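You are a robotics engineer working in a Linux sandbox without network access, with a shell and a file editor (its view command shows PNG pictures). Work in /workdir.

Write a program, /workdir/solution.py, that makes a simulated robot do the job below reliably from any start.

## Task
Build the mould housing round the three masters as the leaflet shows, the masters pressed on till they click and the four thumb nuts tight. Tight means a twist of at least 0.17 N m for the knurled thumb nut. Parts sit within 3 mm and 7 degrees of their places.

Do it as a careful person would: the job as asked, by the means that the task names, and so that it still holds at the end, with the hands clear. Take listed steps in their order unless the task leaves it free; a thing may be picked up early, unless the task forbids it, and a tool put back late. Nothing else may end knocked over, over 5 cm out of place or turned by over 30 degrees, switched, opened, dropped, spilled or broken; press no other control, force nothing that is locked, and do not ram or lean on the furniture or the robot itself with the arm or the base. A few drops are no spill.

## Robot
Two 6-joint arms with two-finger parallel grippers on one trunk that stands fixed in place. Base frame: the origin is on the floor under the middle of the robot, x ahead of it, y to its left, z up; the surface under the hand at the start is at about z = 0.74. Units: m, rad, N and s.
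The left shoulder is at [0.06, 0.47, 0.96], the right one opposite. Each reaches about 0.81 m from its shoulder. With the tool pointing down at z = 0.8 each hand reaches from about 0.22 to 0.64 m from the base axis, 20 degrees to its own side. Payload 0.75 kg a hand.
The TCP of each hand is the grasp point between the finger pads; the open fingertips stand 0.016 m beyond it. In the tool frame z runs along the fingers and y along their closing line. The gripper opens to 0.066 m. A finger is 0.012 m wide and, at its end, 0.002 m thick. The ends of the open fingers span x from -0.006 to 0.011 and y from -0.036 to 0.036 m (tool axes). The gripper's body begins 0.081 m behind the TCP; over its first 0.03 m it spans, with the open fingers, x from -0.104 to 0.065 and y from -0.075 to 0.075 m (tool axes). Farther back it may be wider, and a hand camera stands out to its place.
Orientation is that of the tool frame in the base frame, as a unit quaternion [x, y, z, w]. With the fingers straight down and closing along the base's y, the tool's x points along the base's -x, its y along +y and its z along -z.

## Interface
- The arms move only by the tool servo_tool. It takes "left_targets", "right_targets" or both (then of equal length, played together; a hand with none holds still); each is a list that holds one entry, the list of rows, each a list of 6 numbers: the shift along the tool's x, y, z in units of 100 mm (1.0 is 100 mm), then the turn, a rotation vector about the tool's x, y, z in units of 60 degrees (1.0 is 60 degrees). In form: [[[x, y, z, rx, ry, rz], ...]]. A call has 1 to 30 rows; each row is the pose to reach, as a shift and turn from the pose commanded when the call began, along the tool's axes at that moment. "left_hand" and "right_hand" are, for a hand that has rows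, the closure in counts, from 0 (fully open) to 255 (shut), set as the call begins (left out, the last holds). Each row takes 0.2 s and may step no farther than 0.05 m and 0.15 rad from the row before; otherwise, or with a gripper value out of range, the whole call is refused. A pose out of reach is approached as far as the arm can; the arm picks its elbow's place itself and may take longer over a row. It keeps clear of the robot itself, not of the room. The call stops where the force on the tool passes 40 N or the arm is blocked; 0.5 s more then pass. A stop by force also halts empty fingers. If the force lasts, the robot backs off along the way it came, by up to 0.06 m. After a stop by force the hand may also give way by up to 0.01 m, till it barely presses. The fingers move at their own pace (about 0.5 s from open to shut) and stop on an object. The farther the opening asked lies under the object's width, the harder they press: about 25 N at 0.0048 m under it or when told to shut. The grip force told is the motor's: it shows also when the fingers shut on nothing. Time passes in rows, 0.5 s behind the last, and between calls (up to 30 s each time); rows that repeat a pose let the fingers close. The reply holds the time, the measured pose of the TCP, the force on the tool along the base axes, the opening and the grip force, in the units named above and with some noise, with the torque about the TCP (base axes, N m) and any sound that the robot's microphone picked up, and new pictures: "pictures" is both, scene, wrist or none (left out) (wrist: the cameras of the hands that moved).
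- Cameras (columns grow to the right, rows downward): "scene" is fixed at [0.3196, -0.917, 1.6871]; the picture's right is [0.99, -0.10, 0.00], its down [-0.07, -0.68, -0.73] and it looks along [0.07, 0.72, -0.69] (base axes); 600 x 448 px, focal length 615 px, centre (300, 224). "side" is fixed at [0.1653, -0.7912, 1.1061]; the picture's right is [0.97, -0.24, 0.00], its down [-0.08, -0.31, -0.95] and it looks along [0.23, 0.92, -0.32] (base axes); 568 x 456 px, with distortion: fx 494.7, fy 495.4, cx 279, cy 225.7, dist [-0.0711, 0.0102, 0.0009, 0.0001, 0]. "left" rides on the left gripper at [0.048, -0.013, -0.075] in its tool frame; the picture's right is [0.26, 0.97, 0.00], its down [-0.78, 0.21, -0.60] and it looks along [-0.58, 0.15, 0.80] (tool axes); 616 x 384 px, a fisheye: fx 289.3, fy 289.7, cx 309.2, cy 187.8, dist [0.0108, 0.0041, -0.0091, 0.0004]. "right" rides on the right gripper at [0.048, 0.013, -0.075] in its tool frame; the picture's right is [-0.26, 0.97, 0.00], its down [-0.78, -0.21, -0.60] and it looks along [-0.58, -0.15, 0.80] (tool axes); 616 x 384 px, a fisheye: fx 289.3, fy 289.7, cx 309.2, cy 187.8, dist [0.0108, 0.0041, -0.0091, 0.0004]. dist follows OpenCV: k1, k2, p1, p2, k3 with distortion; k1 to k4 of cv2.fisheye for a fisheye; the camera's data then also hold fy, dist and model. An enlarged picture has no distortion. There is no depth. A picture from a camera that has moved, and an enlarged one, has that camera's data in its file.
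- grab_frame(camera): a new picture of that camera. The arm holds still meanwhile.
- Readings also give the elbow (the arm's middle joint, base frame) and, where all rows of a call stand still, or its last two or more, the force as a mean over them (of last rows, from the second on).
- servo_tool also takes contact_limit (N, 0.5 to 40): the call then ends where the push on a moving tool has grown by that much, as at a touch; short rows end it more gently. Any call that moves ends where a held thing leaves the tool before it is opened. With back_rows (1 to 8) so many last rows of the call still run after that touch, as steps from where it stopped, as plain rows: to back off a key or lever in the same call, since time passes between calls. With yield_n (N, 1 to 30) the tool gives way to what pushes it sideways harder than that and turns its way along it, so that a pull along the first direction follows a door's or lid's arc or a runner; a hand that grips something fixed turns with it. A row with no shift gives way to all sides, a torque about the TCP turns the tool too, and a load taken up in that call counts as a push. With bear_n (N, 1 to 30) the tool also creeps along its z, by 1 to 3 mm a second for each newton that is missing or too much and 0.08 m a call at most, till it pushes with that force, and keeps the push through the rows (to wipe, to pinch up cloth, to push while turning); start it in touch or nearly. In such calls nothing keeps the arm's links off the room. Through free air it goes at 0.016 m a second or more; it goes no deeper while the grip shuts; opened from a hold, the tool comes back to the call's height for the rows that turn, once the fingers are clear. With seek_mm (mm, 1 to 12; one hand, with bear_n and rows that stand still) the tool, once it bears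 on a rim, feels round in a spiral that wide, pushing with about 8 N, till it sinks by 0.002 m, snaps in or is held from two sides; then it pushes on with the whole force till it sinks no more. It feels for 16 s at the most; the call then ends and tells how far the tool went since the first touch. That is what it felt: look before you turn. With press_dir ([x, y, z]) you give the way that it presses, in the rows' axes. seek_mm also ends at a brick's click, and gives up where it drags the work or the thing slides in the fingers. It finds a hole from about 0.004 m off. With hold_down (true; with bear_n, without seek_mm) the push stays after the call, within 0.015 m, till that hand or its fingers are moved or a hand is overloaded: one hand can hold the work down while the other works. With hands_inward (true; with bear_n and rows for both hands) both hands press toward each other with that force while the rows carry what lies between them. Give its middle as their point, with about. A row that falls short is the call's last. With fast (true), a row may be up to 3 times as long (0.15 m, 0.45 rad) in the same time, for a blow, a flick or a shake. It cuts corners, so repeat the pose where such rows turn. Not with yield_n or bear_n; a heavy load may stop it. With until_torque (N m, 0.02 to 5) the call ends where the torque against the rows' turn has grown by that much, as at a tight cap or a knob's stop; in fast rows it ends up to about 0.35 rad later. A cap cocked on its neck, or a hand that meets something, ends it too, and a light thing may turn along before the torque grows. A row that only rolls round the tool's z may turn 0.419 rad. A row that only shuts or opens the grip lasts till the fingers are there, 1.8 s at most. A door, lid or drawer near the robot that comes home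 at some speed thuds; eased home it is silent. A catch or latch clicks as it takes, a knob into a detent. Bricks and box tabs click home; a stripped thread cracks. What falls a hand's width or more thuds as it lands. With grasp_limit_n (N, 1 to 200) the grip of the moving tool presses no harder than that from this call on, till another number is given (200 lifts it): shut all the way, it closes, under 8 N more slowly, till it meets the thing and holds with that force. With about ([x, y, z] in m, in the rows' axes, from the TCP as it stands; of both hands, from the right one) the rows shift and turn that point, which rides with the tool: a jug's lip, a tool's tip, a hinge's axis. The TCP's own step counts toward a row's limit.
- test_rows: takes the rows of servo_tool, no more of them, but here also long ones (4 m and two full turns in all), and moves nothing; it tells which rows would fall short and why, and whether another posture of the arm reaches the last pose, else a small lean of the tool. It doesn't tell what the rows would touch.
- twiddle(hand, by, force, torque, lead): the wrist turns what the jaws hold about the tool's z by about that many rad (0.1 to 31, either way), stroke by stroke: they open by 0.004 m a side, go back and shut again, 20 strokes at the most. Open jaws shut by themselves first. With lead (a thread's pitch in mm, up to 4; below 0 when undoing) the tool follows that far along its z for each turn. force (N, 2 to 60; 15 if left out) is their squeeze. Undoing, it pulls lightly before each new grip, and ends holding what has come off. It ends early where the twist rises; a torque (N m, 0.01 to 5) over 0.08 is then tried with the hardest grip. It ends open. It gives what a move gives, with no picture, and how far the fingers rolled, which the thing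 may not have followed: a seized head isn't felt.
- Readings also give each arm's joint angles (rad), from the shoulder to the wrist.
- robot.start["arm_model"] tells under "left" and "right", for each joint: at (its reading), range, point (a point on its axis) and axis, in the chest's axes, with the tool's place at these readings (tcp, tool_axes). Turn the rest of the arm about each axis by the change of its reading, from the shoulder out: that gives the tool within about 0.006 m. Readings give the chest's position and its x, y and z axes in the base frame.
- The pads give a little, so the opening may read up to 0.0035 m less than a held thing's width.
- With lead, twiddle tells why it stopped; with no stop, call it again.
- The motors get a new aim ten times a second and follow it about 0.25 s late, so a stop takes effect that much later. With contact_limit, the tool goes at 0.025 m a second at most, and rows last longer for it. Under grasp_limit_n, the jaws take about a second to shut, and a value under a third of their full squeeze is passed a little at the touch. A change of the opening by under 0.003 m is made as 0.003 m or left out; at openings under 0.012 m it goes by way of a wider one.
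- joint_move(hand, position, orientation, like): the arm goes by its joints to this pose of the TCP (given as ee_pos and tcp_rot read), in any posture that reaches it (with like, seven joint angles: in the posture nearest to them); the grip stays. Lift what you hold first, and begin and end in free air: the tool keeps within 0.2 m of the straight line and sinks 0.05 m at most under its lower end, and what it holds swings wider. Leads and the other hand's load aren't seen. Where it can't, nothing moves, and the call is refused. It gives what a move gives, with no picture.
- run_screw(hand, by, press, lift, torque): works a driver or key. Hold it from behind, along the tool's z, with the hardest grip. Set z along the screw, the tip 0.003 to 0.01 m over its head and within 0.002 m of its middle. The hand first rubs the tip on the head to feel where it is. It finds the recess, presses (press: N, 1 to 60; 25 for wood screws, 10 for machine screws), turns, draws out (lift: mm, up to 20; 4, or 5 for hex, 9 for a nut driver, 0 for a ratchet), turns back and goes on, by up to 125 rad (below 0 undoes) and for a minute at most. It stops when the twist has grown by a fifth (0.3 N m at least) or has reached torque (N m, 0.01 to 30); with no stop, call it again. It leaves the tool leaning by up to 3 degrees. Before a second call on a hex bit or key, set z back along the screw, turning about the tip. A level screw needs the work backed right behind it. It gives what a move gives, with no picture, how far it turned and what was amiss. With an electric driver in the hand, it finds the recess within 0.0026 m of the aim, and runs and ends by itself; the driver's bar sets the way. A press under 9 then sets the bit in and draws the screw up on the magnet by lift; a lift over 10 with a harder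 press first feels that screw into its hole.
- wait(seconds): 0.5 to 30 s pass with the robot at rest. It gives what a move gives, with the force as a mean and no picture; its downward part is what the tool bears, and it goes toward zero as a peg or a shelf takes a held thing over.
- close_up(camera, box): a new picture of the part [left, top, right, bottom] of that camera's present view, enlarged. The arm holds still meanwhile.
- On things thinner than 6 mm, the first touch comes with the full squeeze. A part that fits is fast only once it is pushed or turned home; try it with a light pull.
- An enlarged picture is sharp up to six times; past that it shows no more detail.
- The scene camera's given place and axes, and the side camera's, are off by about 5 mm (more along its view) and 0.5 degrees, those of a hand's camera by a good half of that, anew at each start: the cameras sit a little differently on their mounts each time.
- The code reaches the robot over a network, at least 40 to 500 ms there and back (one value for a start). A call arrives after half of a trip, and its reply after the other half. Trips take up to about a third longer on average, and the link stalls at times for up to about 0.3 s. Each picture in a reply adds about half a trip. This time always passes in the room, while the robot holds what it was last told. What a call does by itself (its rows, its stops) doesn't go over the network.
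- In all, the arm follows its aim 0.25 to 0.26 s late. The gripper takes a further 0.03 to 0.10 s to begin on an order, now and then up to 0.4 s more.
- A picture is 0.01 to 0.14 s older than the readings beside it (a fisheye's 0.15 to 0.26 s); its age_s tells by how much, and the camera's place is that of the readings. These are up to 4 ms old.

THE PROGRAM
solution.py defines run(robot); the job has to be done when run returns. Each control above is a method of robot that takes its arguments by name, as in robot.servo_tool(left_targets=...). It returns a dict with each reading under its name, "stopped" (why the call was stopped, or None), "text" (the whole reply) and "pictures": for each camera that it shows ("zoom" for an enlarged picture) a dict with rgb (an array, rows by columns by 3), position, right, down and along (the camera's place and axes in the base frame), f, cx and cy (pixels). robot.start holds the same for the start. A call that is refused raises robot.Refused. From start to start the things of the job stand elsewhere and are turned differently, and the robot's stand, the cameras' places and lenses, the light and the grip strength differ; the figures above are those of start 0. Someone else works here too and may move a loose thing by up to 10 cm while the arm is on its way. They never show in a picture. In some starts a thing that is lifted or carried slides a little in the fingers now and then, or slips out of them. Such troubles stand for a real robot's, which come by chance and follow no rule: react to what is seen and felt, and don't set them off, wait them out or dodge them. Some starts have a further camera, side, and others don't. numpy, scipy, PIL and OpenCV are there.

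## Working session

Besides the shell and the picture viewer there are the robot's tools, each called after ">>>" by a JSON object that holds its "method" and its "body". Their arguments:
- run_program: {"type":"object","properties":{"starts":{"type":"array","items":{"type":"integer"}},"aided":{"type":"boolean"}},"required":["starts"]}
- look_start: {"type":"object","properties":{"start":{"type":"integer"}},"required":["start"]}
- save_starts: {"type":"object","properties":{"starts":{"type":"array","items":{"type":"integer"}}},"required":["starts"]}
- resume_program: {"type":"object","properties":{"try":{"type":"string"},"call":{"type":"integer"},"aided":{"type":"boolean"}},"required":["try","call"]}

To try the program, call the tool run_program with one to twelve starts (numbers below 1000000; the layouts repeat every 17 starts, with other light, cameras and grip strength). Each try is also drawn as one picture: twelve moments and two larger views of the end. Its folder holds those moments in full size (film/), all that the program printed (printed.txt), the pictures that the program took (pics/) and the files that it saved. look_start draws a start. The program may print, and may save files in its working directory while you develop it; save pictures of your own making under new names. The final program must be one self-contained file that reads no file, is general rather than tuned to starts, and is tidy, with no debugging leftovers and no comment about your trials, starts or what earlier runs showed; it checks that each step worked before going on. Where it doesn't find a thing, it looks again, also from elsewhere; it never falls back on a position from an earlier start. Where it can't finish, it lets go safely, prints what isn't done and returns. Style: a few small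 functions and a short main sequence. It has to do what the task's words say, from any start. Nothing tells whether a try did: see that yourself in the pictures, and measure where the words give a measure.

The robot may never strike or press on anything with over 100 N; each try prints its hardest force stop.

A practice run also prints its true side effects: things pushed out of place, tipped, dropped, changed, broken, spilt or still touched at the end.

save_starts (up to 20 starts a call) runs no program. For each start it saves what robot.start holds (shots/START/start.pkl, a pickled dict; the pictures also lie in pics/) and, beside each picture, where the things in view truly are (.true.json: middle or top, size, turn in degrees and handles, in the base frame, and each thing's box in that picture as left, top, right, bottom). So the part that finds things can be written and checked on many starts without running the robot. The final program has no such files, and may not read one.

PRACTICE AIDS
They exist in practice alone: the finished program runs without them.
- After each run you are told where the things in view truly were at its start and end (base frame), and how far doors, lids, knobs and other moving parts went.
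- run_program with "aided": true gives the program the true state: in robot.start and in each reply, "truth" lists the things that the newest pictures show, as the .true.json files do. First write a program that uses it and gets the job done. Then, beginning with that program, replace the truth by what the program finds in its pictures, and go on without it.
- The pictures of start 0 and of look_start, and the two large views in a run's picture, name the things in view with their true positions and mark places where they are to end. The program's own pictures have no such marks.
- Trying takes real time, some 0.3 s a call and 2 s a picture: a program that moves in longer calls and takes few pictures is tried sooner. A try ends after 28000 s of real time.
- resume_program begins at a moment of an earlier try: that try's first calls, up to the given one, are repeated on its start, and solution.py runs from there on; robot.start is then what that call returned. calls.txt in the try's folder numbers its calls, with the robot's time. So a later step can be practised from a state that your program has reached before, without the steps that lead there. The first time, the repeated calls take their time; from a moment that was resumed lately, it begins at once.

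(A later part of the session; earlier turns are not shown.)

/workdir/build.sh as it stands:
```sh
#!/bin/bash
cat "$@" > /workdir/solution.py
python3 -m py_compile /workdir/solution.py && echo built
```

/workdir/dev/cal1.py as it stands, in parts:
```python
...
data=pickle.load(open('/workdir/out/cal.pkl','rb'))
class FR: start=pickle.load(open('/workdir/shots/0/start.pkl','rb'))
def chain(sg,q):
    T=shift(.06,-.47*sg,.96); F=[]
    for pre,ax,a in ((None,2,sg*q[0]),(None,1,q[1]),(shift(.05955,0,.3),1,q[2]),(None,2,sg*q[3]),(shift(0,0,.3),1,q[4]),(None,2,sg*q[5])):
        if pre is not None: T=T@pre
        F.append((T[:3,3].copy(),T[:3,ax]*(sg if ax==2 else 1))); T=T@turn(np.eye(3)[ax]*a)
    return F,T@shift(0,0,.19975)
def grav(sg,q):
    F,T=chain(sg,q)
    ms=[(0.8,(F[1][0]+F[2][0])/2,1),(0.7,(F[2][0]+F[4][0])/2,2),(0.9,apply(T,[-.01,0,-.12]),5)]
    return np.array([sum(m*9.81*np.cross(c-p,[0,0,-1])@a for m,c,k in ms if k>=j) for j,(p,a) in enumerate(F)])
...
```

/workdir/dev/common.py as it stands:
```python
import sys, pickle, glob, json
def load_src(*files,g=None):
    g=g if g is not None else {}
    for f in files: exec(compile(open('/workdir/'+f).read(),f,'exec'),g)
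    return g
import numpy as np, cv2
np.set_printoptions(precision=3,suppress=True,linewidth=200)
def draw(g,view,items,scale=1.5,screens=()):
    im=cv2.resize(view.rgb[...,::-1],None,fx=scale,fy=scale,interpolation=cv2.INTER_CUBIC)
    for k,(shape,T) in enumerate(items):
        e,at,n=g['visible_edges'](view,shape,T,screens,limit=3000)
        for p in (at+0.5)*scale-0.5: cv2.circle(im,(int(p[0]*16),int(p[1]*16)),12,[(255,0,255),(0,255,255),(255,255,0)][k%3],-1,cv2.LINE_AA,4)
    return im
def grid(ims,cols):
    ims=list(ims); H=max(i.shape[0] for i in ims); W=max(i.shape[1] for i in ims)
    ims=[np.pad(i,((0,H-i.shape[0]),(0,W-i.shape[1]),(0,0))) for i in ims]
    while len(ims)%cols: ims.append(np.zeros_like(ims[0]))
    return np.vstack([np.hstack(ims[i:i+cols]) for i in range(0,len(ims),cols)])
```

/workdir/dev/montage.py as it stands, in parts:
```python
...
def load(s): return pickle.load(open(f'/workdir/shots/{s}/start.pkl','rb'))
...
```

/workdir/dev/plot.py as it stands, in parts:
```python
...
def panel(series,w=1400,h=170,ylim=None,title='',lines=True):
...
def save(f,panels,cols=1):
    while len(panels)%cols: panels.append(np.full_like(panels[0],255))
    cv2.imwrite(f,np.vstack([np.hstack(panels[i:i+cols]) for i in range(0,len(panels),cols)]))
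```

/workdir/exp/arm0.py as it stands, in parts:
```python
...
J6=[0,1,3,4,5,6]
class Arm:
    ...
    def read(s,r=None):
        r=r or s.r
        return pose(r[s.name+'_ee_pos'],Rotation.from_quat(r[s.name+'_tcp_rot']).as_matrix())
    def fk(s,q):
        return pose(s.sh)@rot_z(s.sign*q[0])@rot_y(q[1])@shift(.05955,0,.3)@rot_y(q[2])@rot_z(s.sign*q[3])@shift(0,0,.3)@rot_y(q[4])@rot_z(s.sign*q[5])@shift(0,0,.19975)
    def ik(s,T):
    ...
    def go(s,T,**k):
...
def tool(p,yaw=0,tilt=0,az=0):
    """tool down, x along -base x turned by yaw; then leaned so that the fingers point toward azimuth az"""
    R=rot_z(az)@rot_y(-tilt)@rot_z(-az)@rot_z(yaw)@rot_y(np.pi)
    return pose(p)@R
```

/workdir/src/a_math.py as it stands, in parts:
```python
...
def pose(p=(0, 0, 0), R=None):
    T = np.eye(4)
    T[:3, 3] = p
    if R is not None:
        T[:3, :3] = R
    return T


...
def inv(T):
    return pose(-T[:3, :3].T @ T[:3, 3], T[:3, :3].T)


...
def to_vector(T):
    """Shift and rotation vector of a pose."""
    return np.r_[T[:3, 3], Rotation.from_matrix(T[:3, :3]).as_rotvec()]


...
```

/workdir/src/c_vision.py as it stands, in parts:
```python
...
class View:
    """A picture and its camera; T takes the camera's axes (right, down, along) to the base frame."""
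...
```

```bash
cd /workdir/dev; cat > dyn2.py <<'E'
from cal1 import *
import plot
st,log=pickle.load(open('/workdir/runs/007_start5/log.pkl','rb'))
a=Arm(FR,'left'); E=[];TAU=[];G=[];QJ=[];Q=[]
for l in log:
    Tr=a.read(l['r']); q=a.ik(Tr); F,T=chain(-1,q)
    f=np.array(l['r']['left_force']); m=np.array(l['r']['left_moment'])
    TAU.append([ax@(m+np.cross(T[:3,3]-p,f)) for p,ax in F]); E.append(l['qc']-q); G.append(grav(-1,q)); QJ.append(np.array(l['r']['left_joint angles'])[J6]-q); Q.append(q)
E,TAU,G,QJ,Q=map(np.array,(E,TAU,G,QJ,Q))
ps=[]
for j in range(6):
    A=np.c_[E[:,j],G[:,j],np.ones(len(E))]; c=np.linalg.lstsq(A,TAU[:,j],rcond=None)[0]
    print(j,c,(A@c-TAU[:,j]).std(),(A@c-TAU[:,j]).std()/c[0]*1000,QJ[:,j].std()*1000)
    ps.append(plot.panel([(E[:,j]*1000,TAU[:,j])],w=460,h=300,lines=False,title=f'J{j} tau vs cmd-q'))
plot.save('/workdir/out/a.png',ps,3)
np.set_printoptions(precision=1)
for i,l in enumerate(log[6:42],6):
    print('%11s'%l['tag'],((l['qc']-l['qt'])*1000).round(0),((Q[i]-l['qt'])*1000).round(1),(QJ[i]*1000).round(1))
E
python3 dyn2.py
```

```text
0 [-27.938   0.     -0.012] 0.33332735863874624 -11.931162503288755 0.6701506849003662
1 [-46.381  -0.094   0.814] 0.851221122391016 -18.35288729679972 0.7977901309660488
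2 [-144.767    2.935  -10.652] 1.0660302259467473 -7.3637767043204825 1.2286288415640054
3 [-2.468  0.058 -0.017] 0.11025158237336165 -44.67328950608137 2.203724232852931
4 [-11.291  -1.498   0.469] 0.9694692626264724 -85.86215663589661 1.5785480087193269
5 [-3.18   0.125 -0.006] 0.05023495863580227 -15.798170704698872 2.2868923557379106
     arrive [ 0.  0. -0. -0.  0. -0.] [  7.7  23.4 -14.6  -3.9  10.6   9.1] [-1.7 -0.7  1.6  2.3 -0.5 -3.1]
        off [-18.  18.  18.  18.  18. -18.] [-11.9  22.6   2.6  10.1  23.2  -7.6] [-0.   0.1 -1.6  0.4  4.  -0.4]
    dither2 [ 0.  0. -0.  0.  0. -0.] [-1.1 11.2  0.3 -0.   5.7 -0.8] [ 0.2  0.6  0.7 -3.5  0.5  3.7]
   dither2w [ 0.  0. -0.  0.  0. -0.] [-0.8 10.2  1.3 -1.7  3.8  1. ] [-0.1  0.6 -2.3 -1.8  2.3  2. ]
        off [ 18. -18.  18. -18. -18.  18.] [13.2  2.2  7.8 -8.  -7.7  9. ] [-0.1  1.6 -1.8  0.5  1.9 -1. ]
  dither1.2 [ 0.  0. -0.  0.  0. -0.] [ 3.3  3.5  3.6 -3.3  1.8  2.1] [-1.2  0.3  0.4  4.8  1.4 -6.1]
 dither1.2w [ 0.  0. -0.  0.  0. -0.] [ 3.   3.5  2.8 -2.7  2.5  1.2] [-0.9  0.3  1.2  4.1  0.6 -5.2]
        off [-18.  18. -18. -18.  18. -18.] [-13.6   9.3  -9.5  -9.8  20.6 -21.9] [ 0.7  1.4 -2.5 -0.7  2.6 -0.1]
  dither2.5 [ 0.  0. -0.  0.  0. -0.] [ 0.8 13.4 -3.5  3.5 11.1 -6.5] [ 0.3 -1.7  0.5  2.   0.1 -3.5]
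 dither2.5w [ 0.  0. -0.  0.  0. -0.] [ -0.   12.4  -2.    7.3   8.1 -10. ] [ 1.1 -0.7 -1.  -1.8  3.1  0. ]
        off [ 18.  18.  18. -18. -18.  18.] [ 14.4  12.5  10.1 -25.2  -7.1  21.8] [ 0.7 -0.8  0.9  0.6 -0.7 -1.8]
 slowdither [ 0.  0. -0.  0.  0. -0.] [ 0.5  4.7 -1.4 -6.9  2.   3.5] [ 0.6  0.1 -1.6  3.3  1.2 -4.5]
     arrive [ 0. -0.  0. -0.  0.  0.] [  0.  -12.6  18.1  -2.6  -1.    2.1] [ 0.   0.8  1.6 -0.2 -0.6 -1.7]
        off [-18. -18.  18.  18.  18.  18.] [-12.  -12.1  17.   20.8  15.8   9.6] [ 0.   0.3 -1.2 -2.6  1.6  1.8]
    iter0_0 [  4.  10. -10.  -2.  -3.  -5.] [ 2.1 -2.2 11.2  4.2 -5.1  0.6] [-0.   0.4 -2.4 -1.   3.5 -2.2]
    iter0_1 [ -3.   7. -10.  -2.   3.  -1.] [ 1.8  2.  -3.6  2.6  9.5 -1. ] [ 0.3  0.2  2.3  0.6 -1.1 -1.5]
    iter0_2 [-2. -6. 10. -2. -3.  2.] [ 1.5  2.  -3.7  2.7  9.5 -1.4] [ 0.6  0.2  0.4  0.5 -1.1 -1.2]
    iter0_3 [-2. -7. 10. -2. -3.  2.] [ 1.1  1.4 -1.9  3.3  8.7 -3.9] [ 1.   0.8  0.7 -2.1  1.7  1.3]
        off [ 18.  18.  18. -18.  18.  18.] [ 13.5   8.7   8.2 -13.5  25.    9.2] [ 0.6  0.5  0.6  0.7 -0.6  0.2]
    iter1_0 [ 0. -0.  0. -0.  0.  0.] [-2.6 10.   5.4  8.  -5.2 -7.8] [ 0.6  0.2  0.4 -3.8  1.6  1.3]
    iter1_1 [ 0. -0.  0. -0.  0.  0.] [-2.2  9.  -1.   7.   4.1 -3.6] [ 0.2  1.2 -2.3 -2.8  3.3  1.1]
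    iter1_2 [ 0. -0.  0. -0.  0.  0.] [-1.6 10.2 -4.4  3.6  8.6  1.6] [-0.3  0.   1.2  0.6 -0.2 -1.2]
    iter1_3 [ 0. -0.  0. -0.  0.  0.] [-1.8  9.1 -2.4  1.6  5.9 -0.5] [-0.2  1.1 -0.8 -0.4  2.5 -1. ]
     arrive [-0. -0.  0. -0.  0.  0.] [  2.7  25.  -11.4   0.9  -3.9   9.7] [ 0.1  0.9 -0.3  0.1  2.6 -0. ]
        off [ 18. -18. -18.  18.  18.  18.] [ 15.6   8.3 -15.6  12.5  25.3  19.1] [-0.9 -1.4 -0.1  1.5 -0.6 -2.4]
    dither2 [-0. -0.  0. -0.  0.  0.] [ 0.1  3.6 -4.6 -0.1  3.1 -5.2] [ 0.7  0.4  0.9 -1.9 -1.4  0.9]
   dither2w [-0. -0.  0. -0.  0.  0.] [ 0.1  3.6 -4.6 -0.1  3.1 -5.2] [ 0.7  0.4  0.9 -1.9 -1.4  0.9]
        off [-18.  18.  18.  18. -18. -18.] [-13.5  10.8  12.9  16.9 -20.9 -14.1] [-0.8  1.1 -0.7  2.1  3.5 -2.2]
  dither1.2 [-0. -0.  0. -0.  0.  0.] [-2.1 12.5  8.5 -2.5 -0.4  0.5] [-0.2  1.4 -1.2  2.5  2.1 -2.8]
 dither1.2w [-0. -0.  0. -0.  0.  0.] [-2.6 12.6  6.7  0.2  0.9 -2.5] [ 0.4 -0.7 -1.4 -0.2  0.8  0.2]
        off [ 18.  18.  18.  18. -18.  18.] [15.3 16.2  7.6 18.3 -8.3  9.9] [-0.6  1.7 -2.3 -1.2  2.  -0.2]
  dither2.5 [-0. -0.  0. -0.  0.  0.] [ 2.4 12.9 -6.6  2.9  5.6 -3.1] [ 0.4 -0.9  1.9  0.1  0.1 -1.2]
 dither2.5w [-0. -0.  0. -0.  0.  0.] [ 2.3 11.7 -4.9  2.6  3.1 -3. ] [ 0.4  0.3  0.1  0.4  2.6 -1.3]
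        off [-18. -18. -18.  18. -18.  18.] [-14.7  10.5 -23.3  15.3  -3.1  11.1] [-1.5  0.5  0.6  1.8 -0.2 -1.4]
 slowdither [-0. -0.  0. -0.  0.  0.] [ 0.9  7.6 -2.6  0.4  4.9 -1.8] [-0.2 -0.7 -1.2 -0.4  0.7 -0.5]
     arrive [ 0. -0. -0. -0.  0.  0.] [  5.6  -1.8 -11.5   0.5  16.9  -7.5] [-1.3 -0.2 -1.4  0.3  1.2 -0.4]
```

View /workdir/out/a.png

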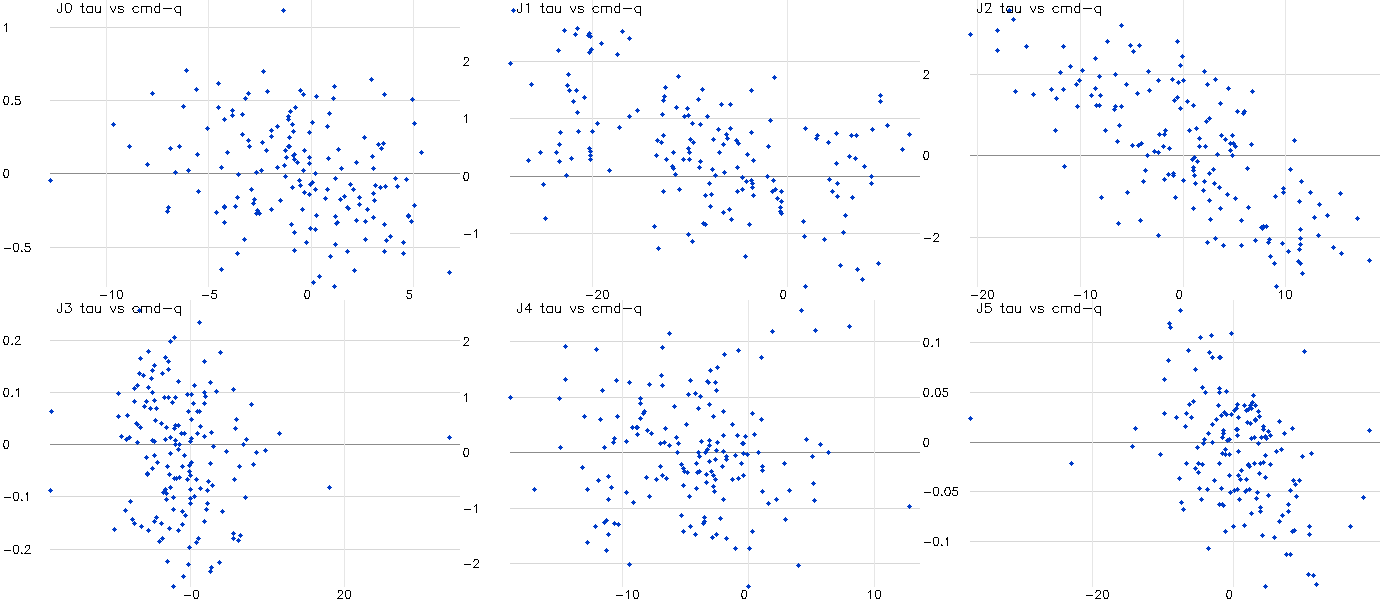

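```bash
cd /workdir/dev; cat > dyn3.py <<'E'
from cal1 import *
load_src('src/b_shapes.py','src/c_vision.py',g=globals())
np.set_printoptions(precision=2)
for s in (0,5):
  st,log=pickle.load(open(f'/workdir/runs/005_start{s}/log.pkl','rb'))
  for n in ('left','right'):
    a=Arm(FR,n); A=[];B=[];C=[];Z=[]
    M=data[s,n][1]
    for l in log:
        if l['arm']!=n: continue
        Tr=a.read(l['r']); Tj=a.fk(np.array(l['r'][n+'_joint angles'])[J6]); Tc=View(l['r']['pictures'][n]).T@inv(M); Tz=View(l['zoom']).T@inv(M)
        w=lambda X,Y: np.r_[X[:3,3]-Y[:3,3],to_vector(pose(R=X[:3,:3]@Y[:3,:3].T))[3:]]*1000
        A.append(w(Tr,Tj)); B.append(w(Tc,Tj)); C.append(w(Tr,Tc)); Z.append(w(Tz,Tc))
    print(s,n,'read-joint',np.std(A,0),'cam-joint',np.std(B,0),'read-cam',np.std(C,0),'zoom-cam',np.std(Z,0))
st,log=pickle.load(open('/workdir/runs/007_start5/log.pkl','rb'))
Q=np.array([l['r']['left_joint angles'] for l in log])[:,J6]
for j in range(6):
    steps=np.arange(1.0,3.2,.0005)*1e-3
    sc=np.abs(np.exp(2j*np.pi*Q[:,j][None]/steps[:,None]).mean(1)); print(j,steps[sc.argmax()]*1000,sc.max(), steps[200:][sc[200:].argmax()]*1000,sc[200:].max())
print([l['r']['left_tcp_rot'] for l in log[:6]])
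E
python3 dyn3.py
```

```text
0 left read-joint [0.28 0.23 0.34 0.82 1.28 1.25] cam-joint [0.25 0.26 0.42 0.75 0.89 0.78] read-cam [0.21 0.18 0.18 0.72 0.64 0.81] zoom-cam [0.03 0.05 0.04 0.08 0.06 0.04]
0 right read-joint [0.27 0.29 0.46 1.54 1.01 1.26] cam-joint [0.33 0.26 0.4  1.14 0.99 0.93] read-cam [0.26 0.19 0.16 0.78 0.65 0.81] zoom-cam [0.02 0.04 0.07 0.09 0.06 0.05]
5 left read-joint [0.29 0.37 0.43 1.13 1.4  1.17] cam-joint [0.28 0.32 0.36 0.9  1.02 0.95] read-cam [0.21 0.14 0.18 0.76 0.73 0.71] zoom-cam [0.07 0.05 0.08 0.14 0.13 0.08]
5 right read-joint [0.35 0.26 0.43 1.27 1.01 1.23] cam-joint [0.34 0.28 0.53 0.88 0.77 0.74] read-cam [0.17 0.14 0.16 0.76 0.85 0.85] zoom-cam [0.05 0.08 0.07 0.11 0.09 0.08]
0 1.0 1.0 2.3409999999998523 0.6102684769991585
1 1.0 1.0 2.3409999999998523 0.45800575120355497
2 1.0 1.0 2.342499999999852 0.580602013171157
3 1.0 1.0 2.343999999999852 0.5515715330168631
4 1.0 1.0 1.745499999999918 0.5646916044895516
5 1.0 1.0 2.3414999999998525 0.5545741484108052
[[-0.001, 0.996, -0.067, 0.066], [-0.001, 0.995, -0.069, 0.067], [-0.001, 0.995, -0.069, 0.067], [-0.001, 0.995, -0.069, 0.067], [-0.001, 0.995, -0.069, 0.068], [-0.001, 0.995, -0.069, 0.068]]
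```

```bash
cd /workdir; cat > exp/dyn.py <<'E'
def run(robot):
    arms=[Arm(robot,n) for n in ('left','right')]
    log=[]
    T=[tool([.46,.13,.90],tilt=.3,az=-.7),tool([.46,-.13,.90],tilt=.3,az=.7)]
    for a,t in zip(arms,T): a.go(t)
    q0=[a.ik(t) for a,t in zip(arms,T)]
    def both(tag,dqs,n=1):
        k={}
        for a,q,dq in zip(arms,q0,dqs):
            t=a.fk(q+dq); k[a.name+'_targets']=[[(to_vector(inv(a.cmd)@t)/([.1]*3+[np.pi/3]*3)).tolist()]*n]; a.cmd=t
        r=robot.servo_tool(**k)
        log.append(dict(tag=tag,qc=[q+dq for q,dq in zip(q0,dqs)],r={x:y for x,y in r.items() if x not in('pictures','text','truth')}))
    tri=np.r_[np.arange(1,13),np.arange(11,-13,-1),np.arange(-11,1)]
    for j in range(6):
        for s in tri:
            both(j,[np.eye(6)[j]*s*(.003 if j in(1,2) else .0015),np.array([.5,1,-1,.5,.5,.5])*s*.001*[1.5,3,3,6,3,3][j]],n=3 if j==4 else 1)
    pickle.dump((robot.start,log),open('log.pkl','wb'))
E
./build.sh src/a_math.py exp/arm0.py exp/dyn.py
cat > dev/dyn4.py <<'E'
from cal1 import *
import plot
st,log=pickle.load(open(glob.glob('/workdir/runs/008*/log.pkl')[0],'rb'))
def best_q(a,r):
    qj=np.array(r[a.name+'_joint angles'])[J6]; F,T=chain(a.sign,qj); Tr=a.read(r)
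    J=np.array([np.r_[np.cross(ax,T[:3,3]-p),ax] for p,ax in F]).T
    e=np.r_[Tr[:3,3]-T[:3,3],to_vector(pose(R=Tr[:3,:3]@T[:3,:3].T))[3:]]
    W=np.diag([1/.00012]*3+[1/.001]*3)
    return qj+np.linalg.lstsq(np.r_[W@J,np.eye(6)/.0006],np.r_[W@e,np.zeros(6)],rcond=None)[0]
for k,n in enumerate(('left','right')):
    a=Arm(FR,n); Q=np.array([best_q(a,l['r']) for l in log]); C=np.array([l['qc'][k] for l in log]); c0=C[-1]
    plot.save(f'/workdir/out/j_{n}.png',[plot.panel([(C[:,j]-c0[j])*1000,(Q[:,j]-c0[j])*1000,(C[:,j]-Q[:,j])*1000],w=1800,h=190,ylim=(-25,25),title=f'J{j} cmd, meas, diff') for j in range(6)])
E
```

```text
built
```

>>> {"method": "run_program", "body": {"starts": [5]}}

```text
start 5: the program ran to its end; ended at 343 s after 290 calls; force stops 0; side effects: none; picture: runs/008_start5/film.png
truly, at the start (base frame, m): slotted corner post middle [0.367, 0.268, 0.775], turned 154.0 degrees; slotted corner post middle [0.292, 0.23, 0.775], turned 177.0 degrees; slotted corner post middle [0.311, 0.42, 0.752], turned -179.0 degrees; slotted corner post middle [0.304, 0.182, 0.775], turned -175.0 degrees; long acrylic wall middle [0.55, -0.185, 0.773], turned -90.0 degrees; long acrylic wall middle [0.495, -0.185, 0.773], turned -90.0 degrees; short acrylic wall middle [0.44, -0.185, 0.773], turned -90.0 degrees; short acrylic wall middle [0.385, -0.185, 0.773], turned -90.0 degrees; black clamp frame middle [0.51, 0.27, 0.766], turned -90.0 degrees; orange egg master middle [0.335, 0.02, 0.768], turned -90.0 degrees; purple crystal master middle [0.371, 0.137, 0.762], turned -35.0 degrees; red cone master middle [0.335, 0.08, 0.769], turned -90.0 degrees; knurled thumb nut middle [0.315, -0.022, 0.757], turned -150.0 degrees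; knurled thumb nut middle [0.275, 0.06, 0.749], turned 131.0 degrees; knurled thumb nut middle [0.416, -0.287, 0.757], turned -134.0 degrees; knurled thumb nut middle [0.293, -0.321, 0.752], turned 179.0 degrees
truly, at the end (base frame, m): slotted corner post middle [0.367, 0.268, 0.775], turned 154.0 degrees; slotted corner post middle [0.292, 0.23, 0.775], turned 177.0 degrees; slotted corner post middle [0.311, 0.42, 0.752], turned -179.0 degrees; slotted corner post middle [0.304, 0.182, 0.775], turned -175.0 degrees; long acrylic wall middle [0.55, -0.185, 0.773], turned -90.0 degrees; long acrylic wall middle [0.495, -0.185, 0.773], turned -90.0 degrees; short acrylic wall middle [0.44, -0.185, 0.773], turned -90.0 degrees; short acrylic wall middle [0.385, -0.185, 0.773], turned -90.0 degrees; black clamp frame middle [0.51, 0.27, 0.766], turned -90.0 degrees; orange egg master middle [0.335, 0.02, 0.768], turned -90.0 degrees; purple crystal master middle [0.371, 0.137, 0.762], turned -35.0 degrees; red cone master middle [0.335, 0.08, 0.769], turned -90.0 degrees; knurled thumb nut middle [0.315, -0.022, 0.757], turned -150.0 degrees; knurled thumb nut middle [0.275, 0.06, 0.749], turned 131.0 degrees; knurled thumb nut middle [0.416, -0.287, 0.757], turned -134.0 degrees; knurled thumb nut middle [0.293, -0.321, 0.752], turned 179.0 degrees
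```

```bash
cd /workdir/dev; python3 dyn4.py
```

```text
(no output)
```

View /workdir/out/j_left.png

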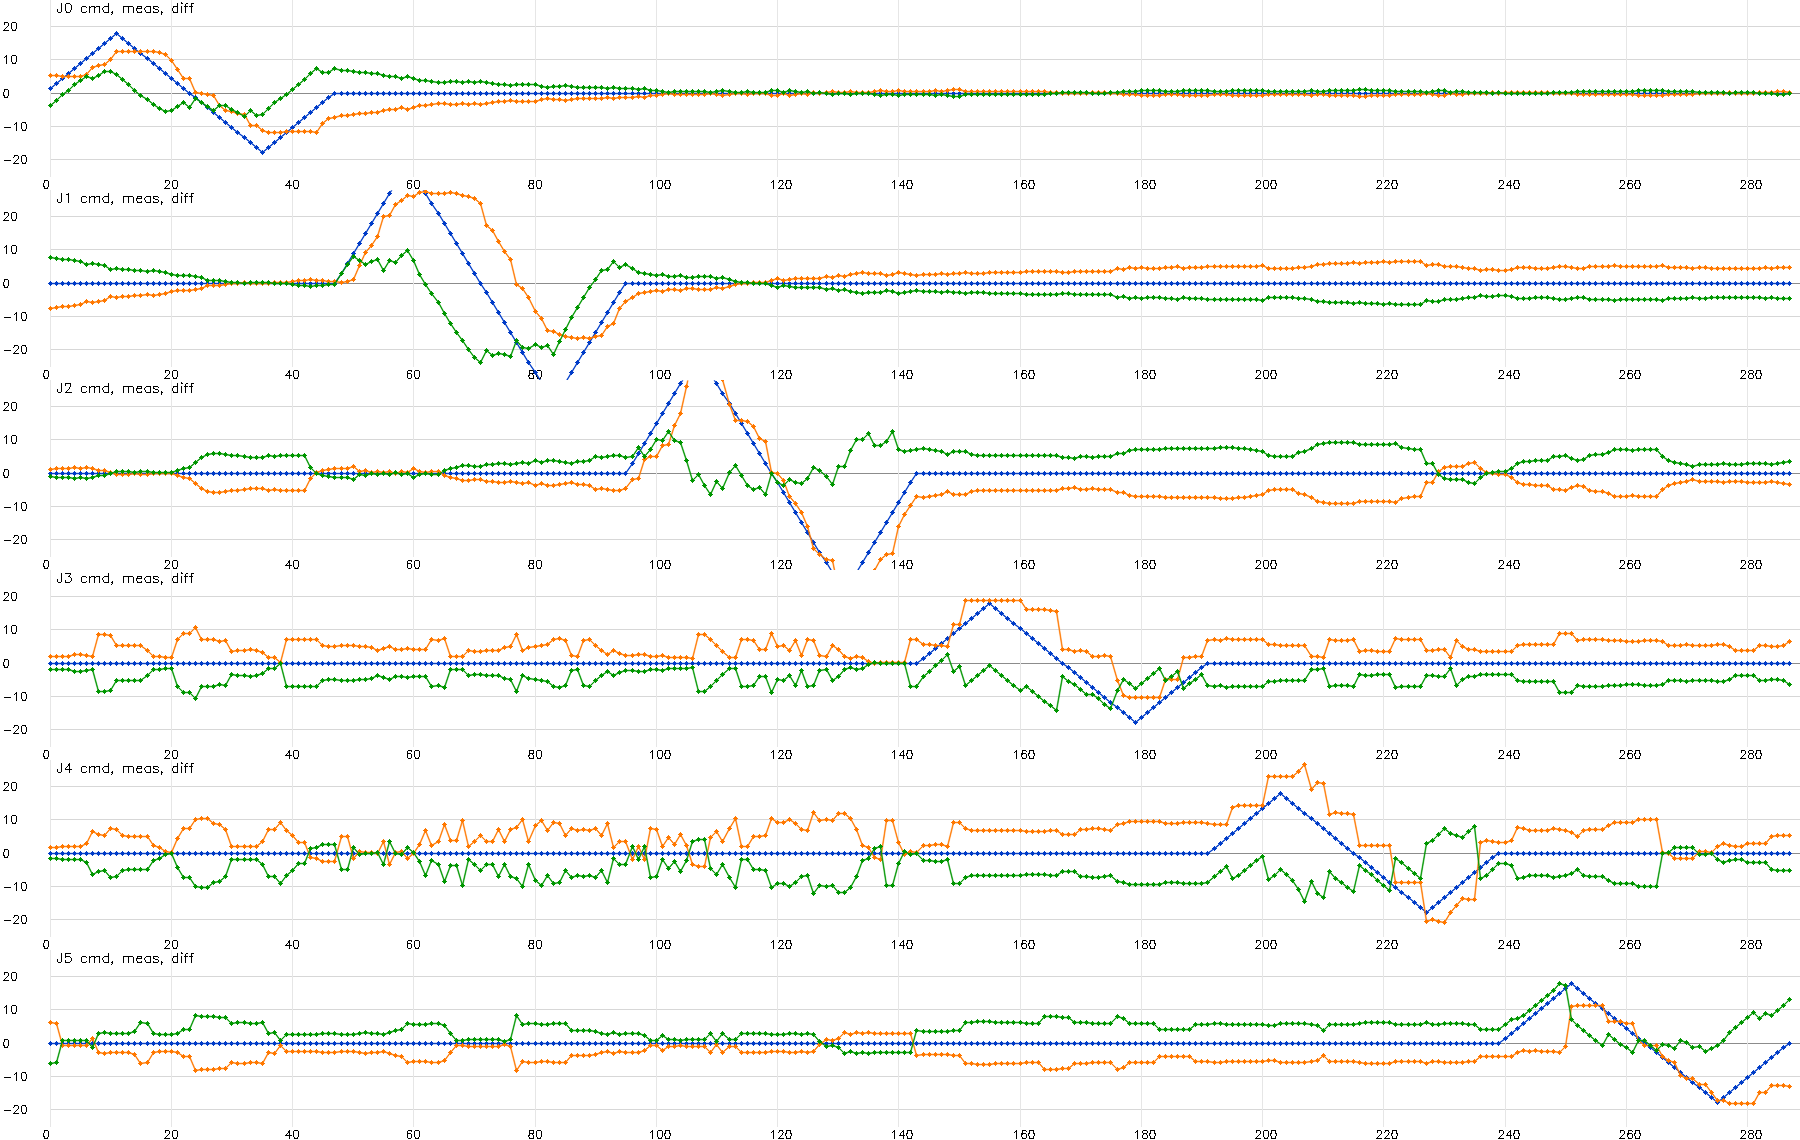

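View /workdir/out/j_right.png

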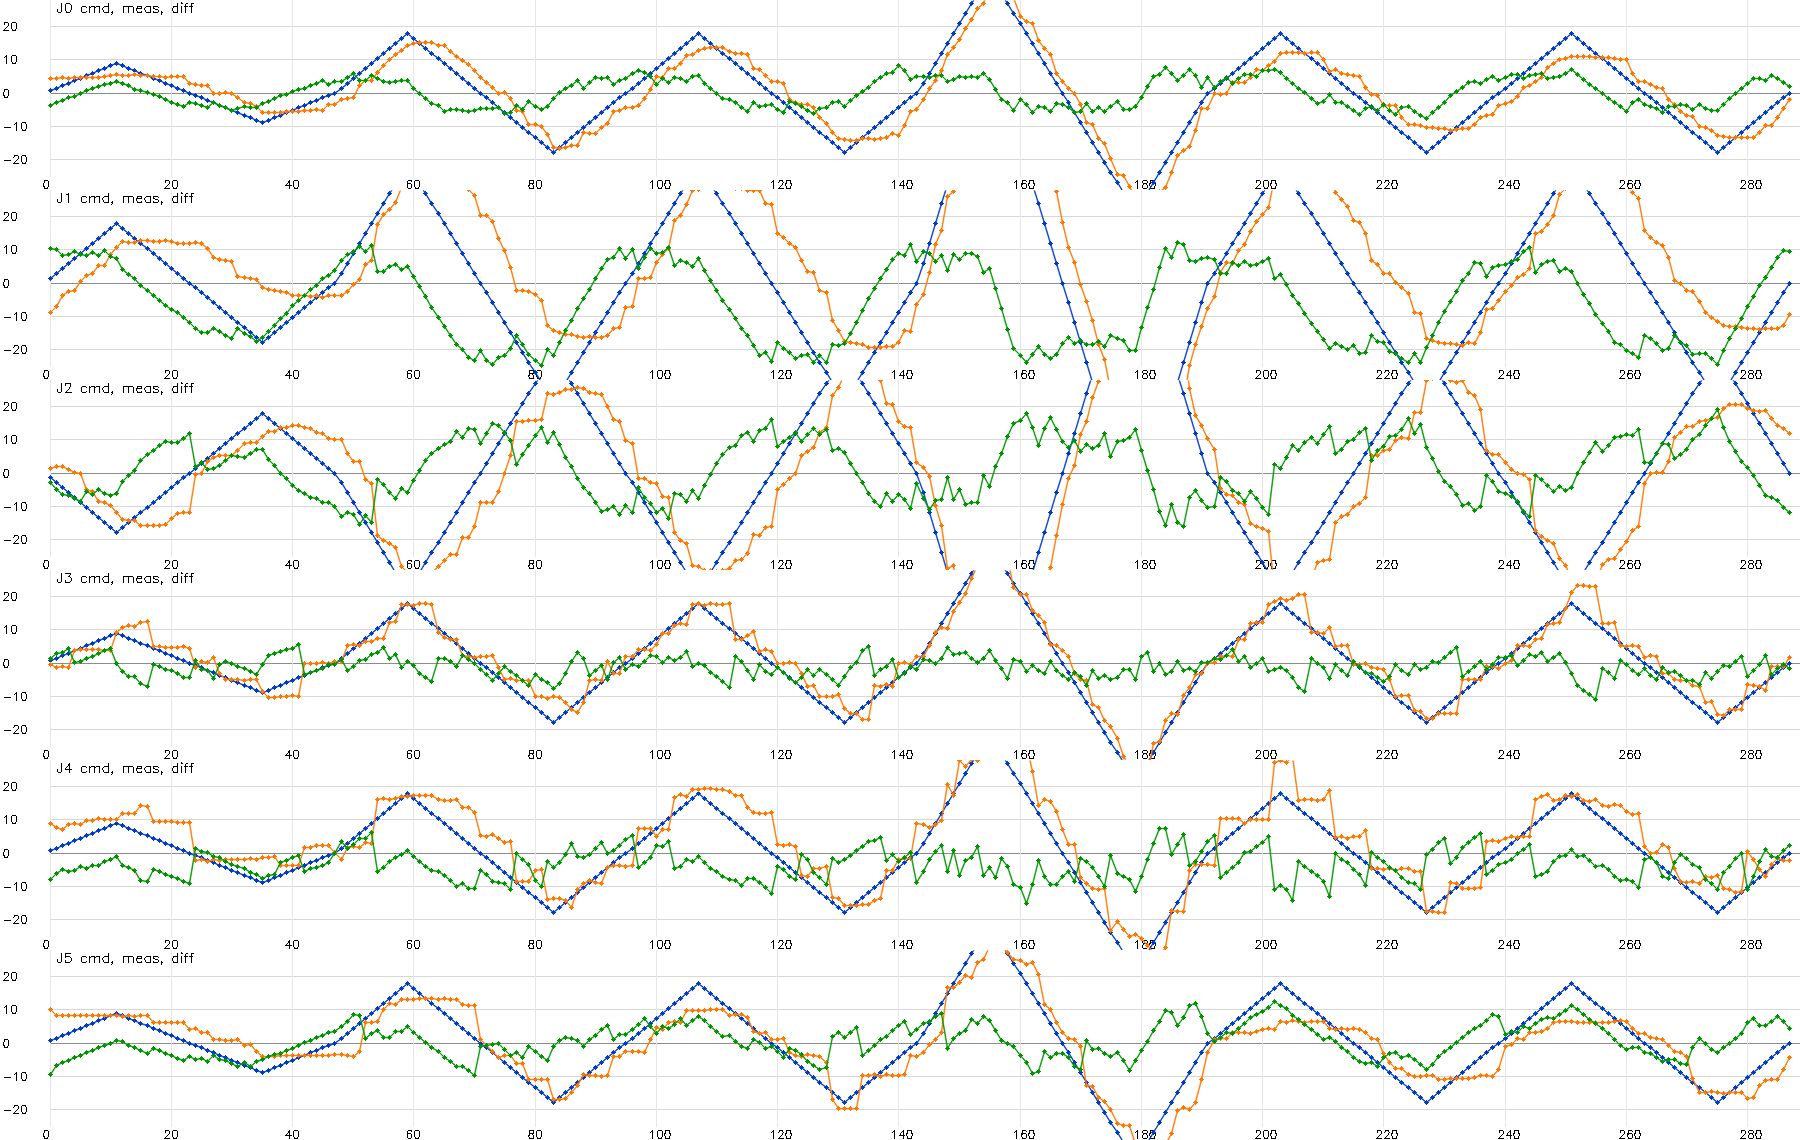

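```bash
cd /workdir; ls -la; ls runs dev exp src out; wc -l src/*.py exp/*.py
```

```text
total 60
drwxr-xr-x 11 agent agent 4096 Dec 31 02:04 .
drwxr-xr-x 22 root  root  4096 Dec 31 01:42 ..
drwxr-xr-x  2 agent agent 4096 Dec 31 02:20 __pycache__
-rwxr-xr-x  1 agent agent  101 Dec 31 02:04 build.sh
drwxr-xr-x  2 agent agent 4096 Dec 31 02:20 dev
drwxr-xr-x  2 agent agent 4096 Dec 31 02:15 exp
drwxr-xr-x  2 agent agent 4096 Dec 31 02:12 out
drwxr-xr-x  2 agent agent 4096 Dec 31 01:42 pics
drwxr-xr-x 14 agent agent 4096 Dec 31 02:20 runs
drwxr-xr-x 19 agent agent 4096 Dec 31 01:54 shots
-rw-r--r--  1 agent agent 4330 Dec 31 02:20 solution.py
drwxr-xr-x  2 agent agent 4096 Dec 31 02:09 src
drwxr-xr-x  3 agent agent 4096 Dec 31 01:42 start0
dev:
an1.py
ba.py
cal0.py
cal1.py
common.py
dyn1.py
dyn2.py
dyn3.py
dyn4.py
kin0.py
leaf.py
montage.py
plate0.py
plate1.py
plot.py
tile.py
truths.py

exp:
arm0.py
collect.py
dyn.py

out:
a.png
b.png
cal.pkl
j_left.png
j_right.png
m0.png
m1.png
m2.png
plate0.pkl
plate1.pkl

runs:
002_start0
003_start0
004_start0
004_start1
005_start0
005_start10
005_start2
005_start5
006_start0
006_start5
007_start5
008_start5

src:
a_math.py
b_shapes.py
c_vision.py
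   69 src/a_math.py
  117 src/b_shapes.py
  177 src/c_vision.py
   45 exp/arm0.py
   32 exp/collect.py
   17 exp/dyn.py
  457 total
```

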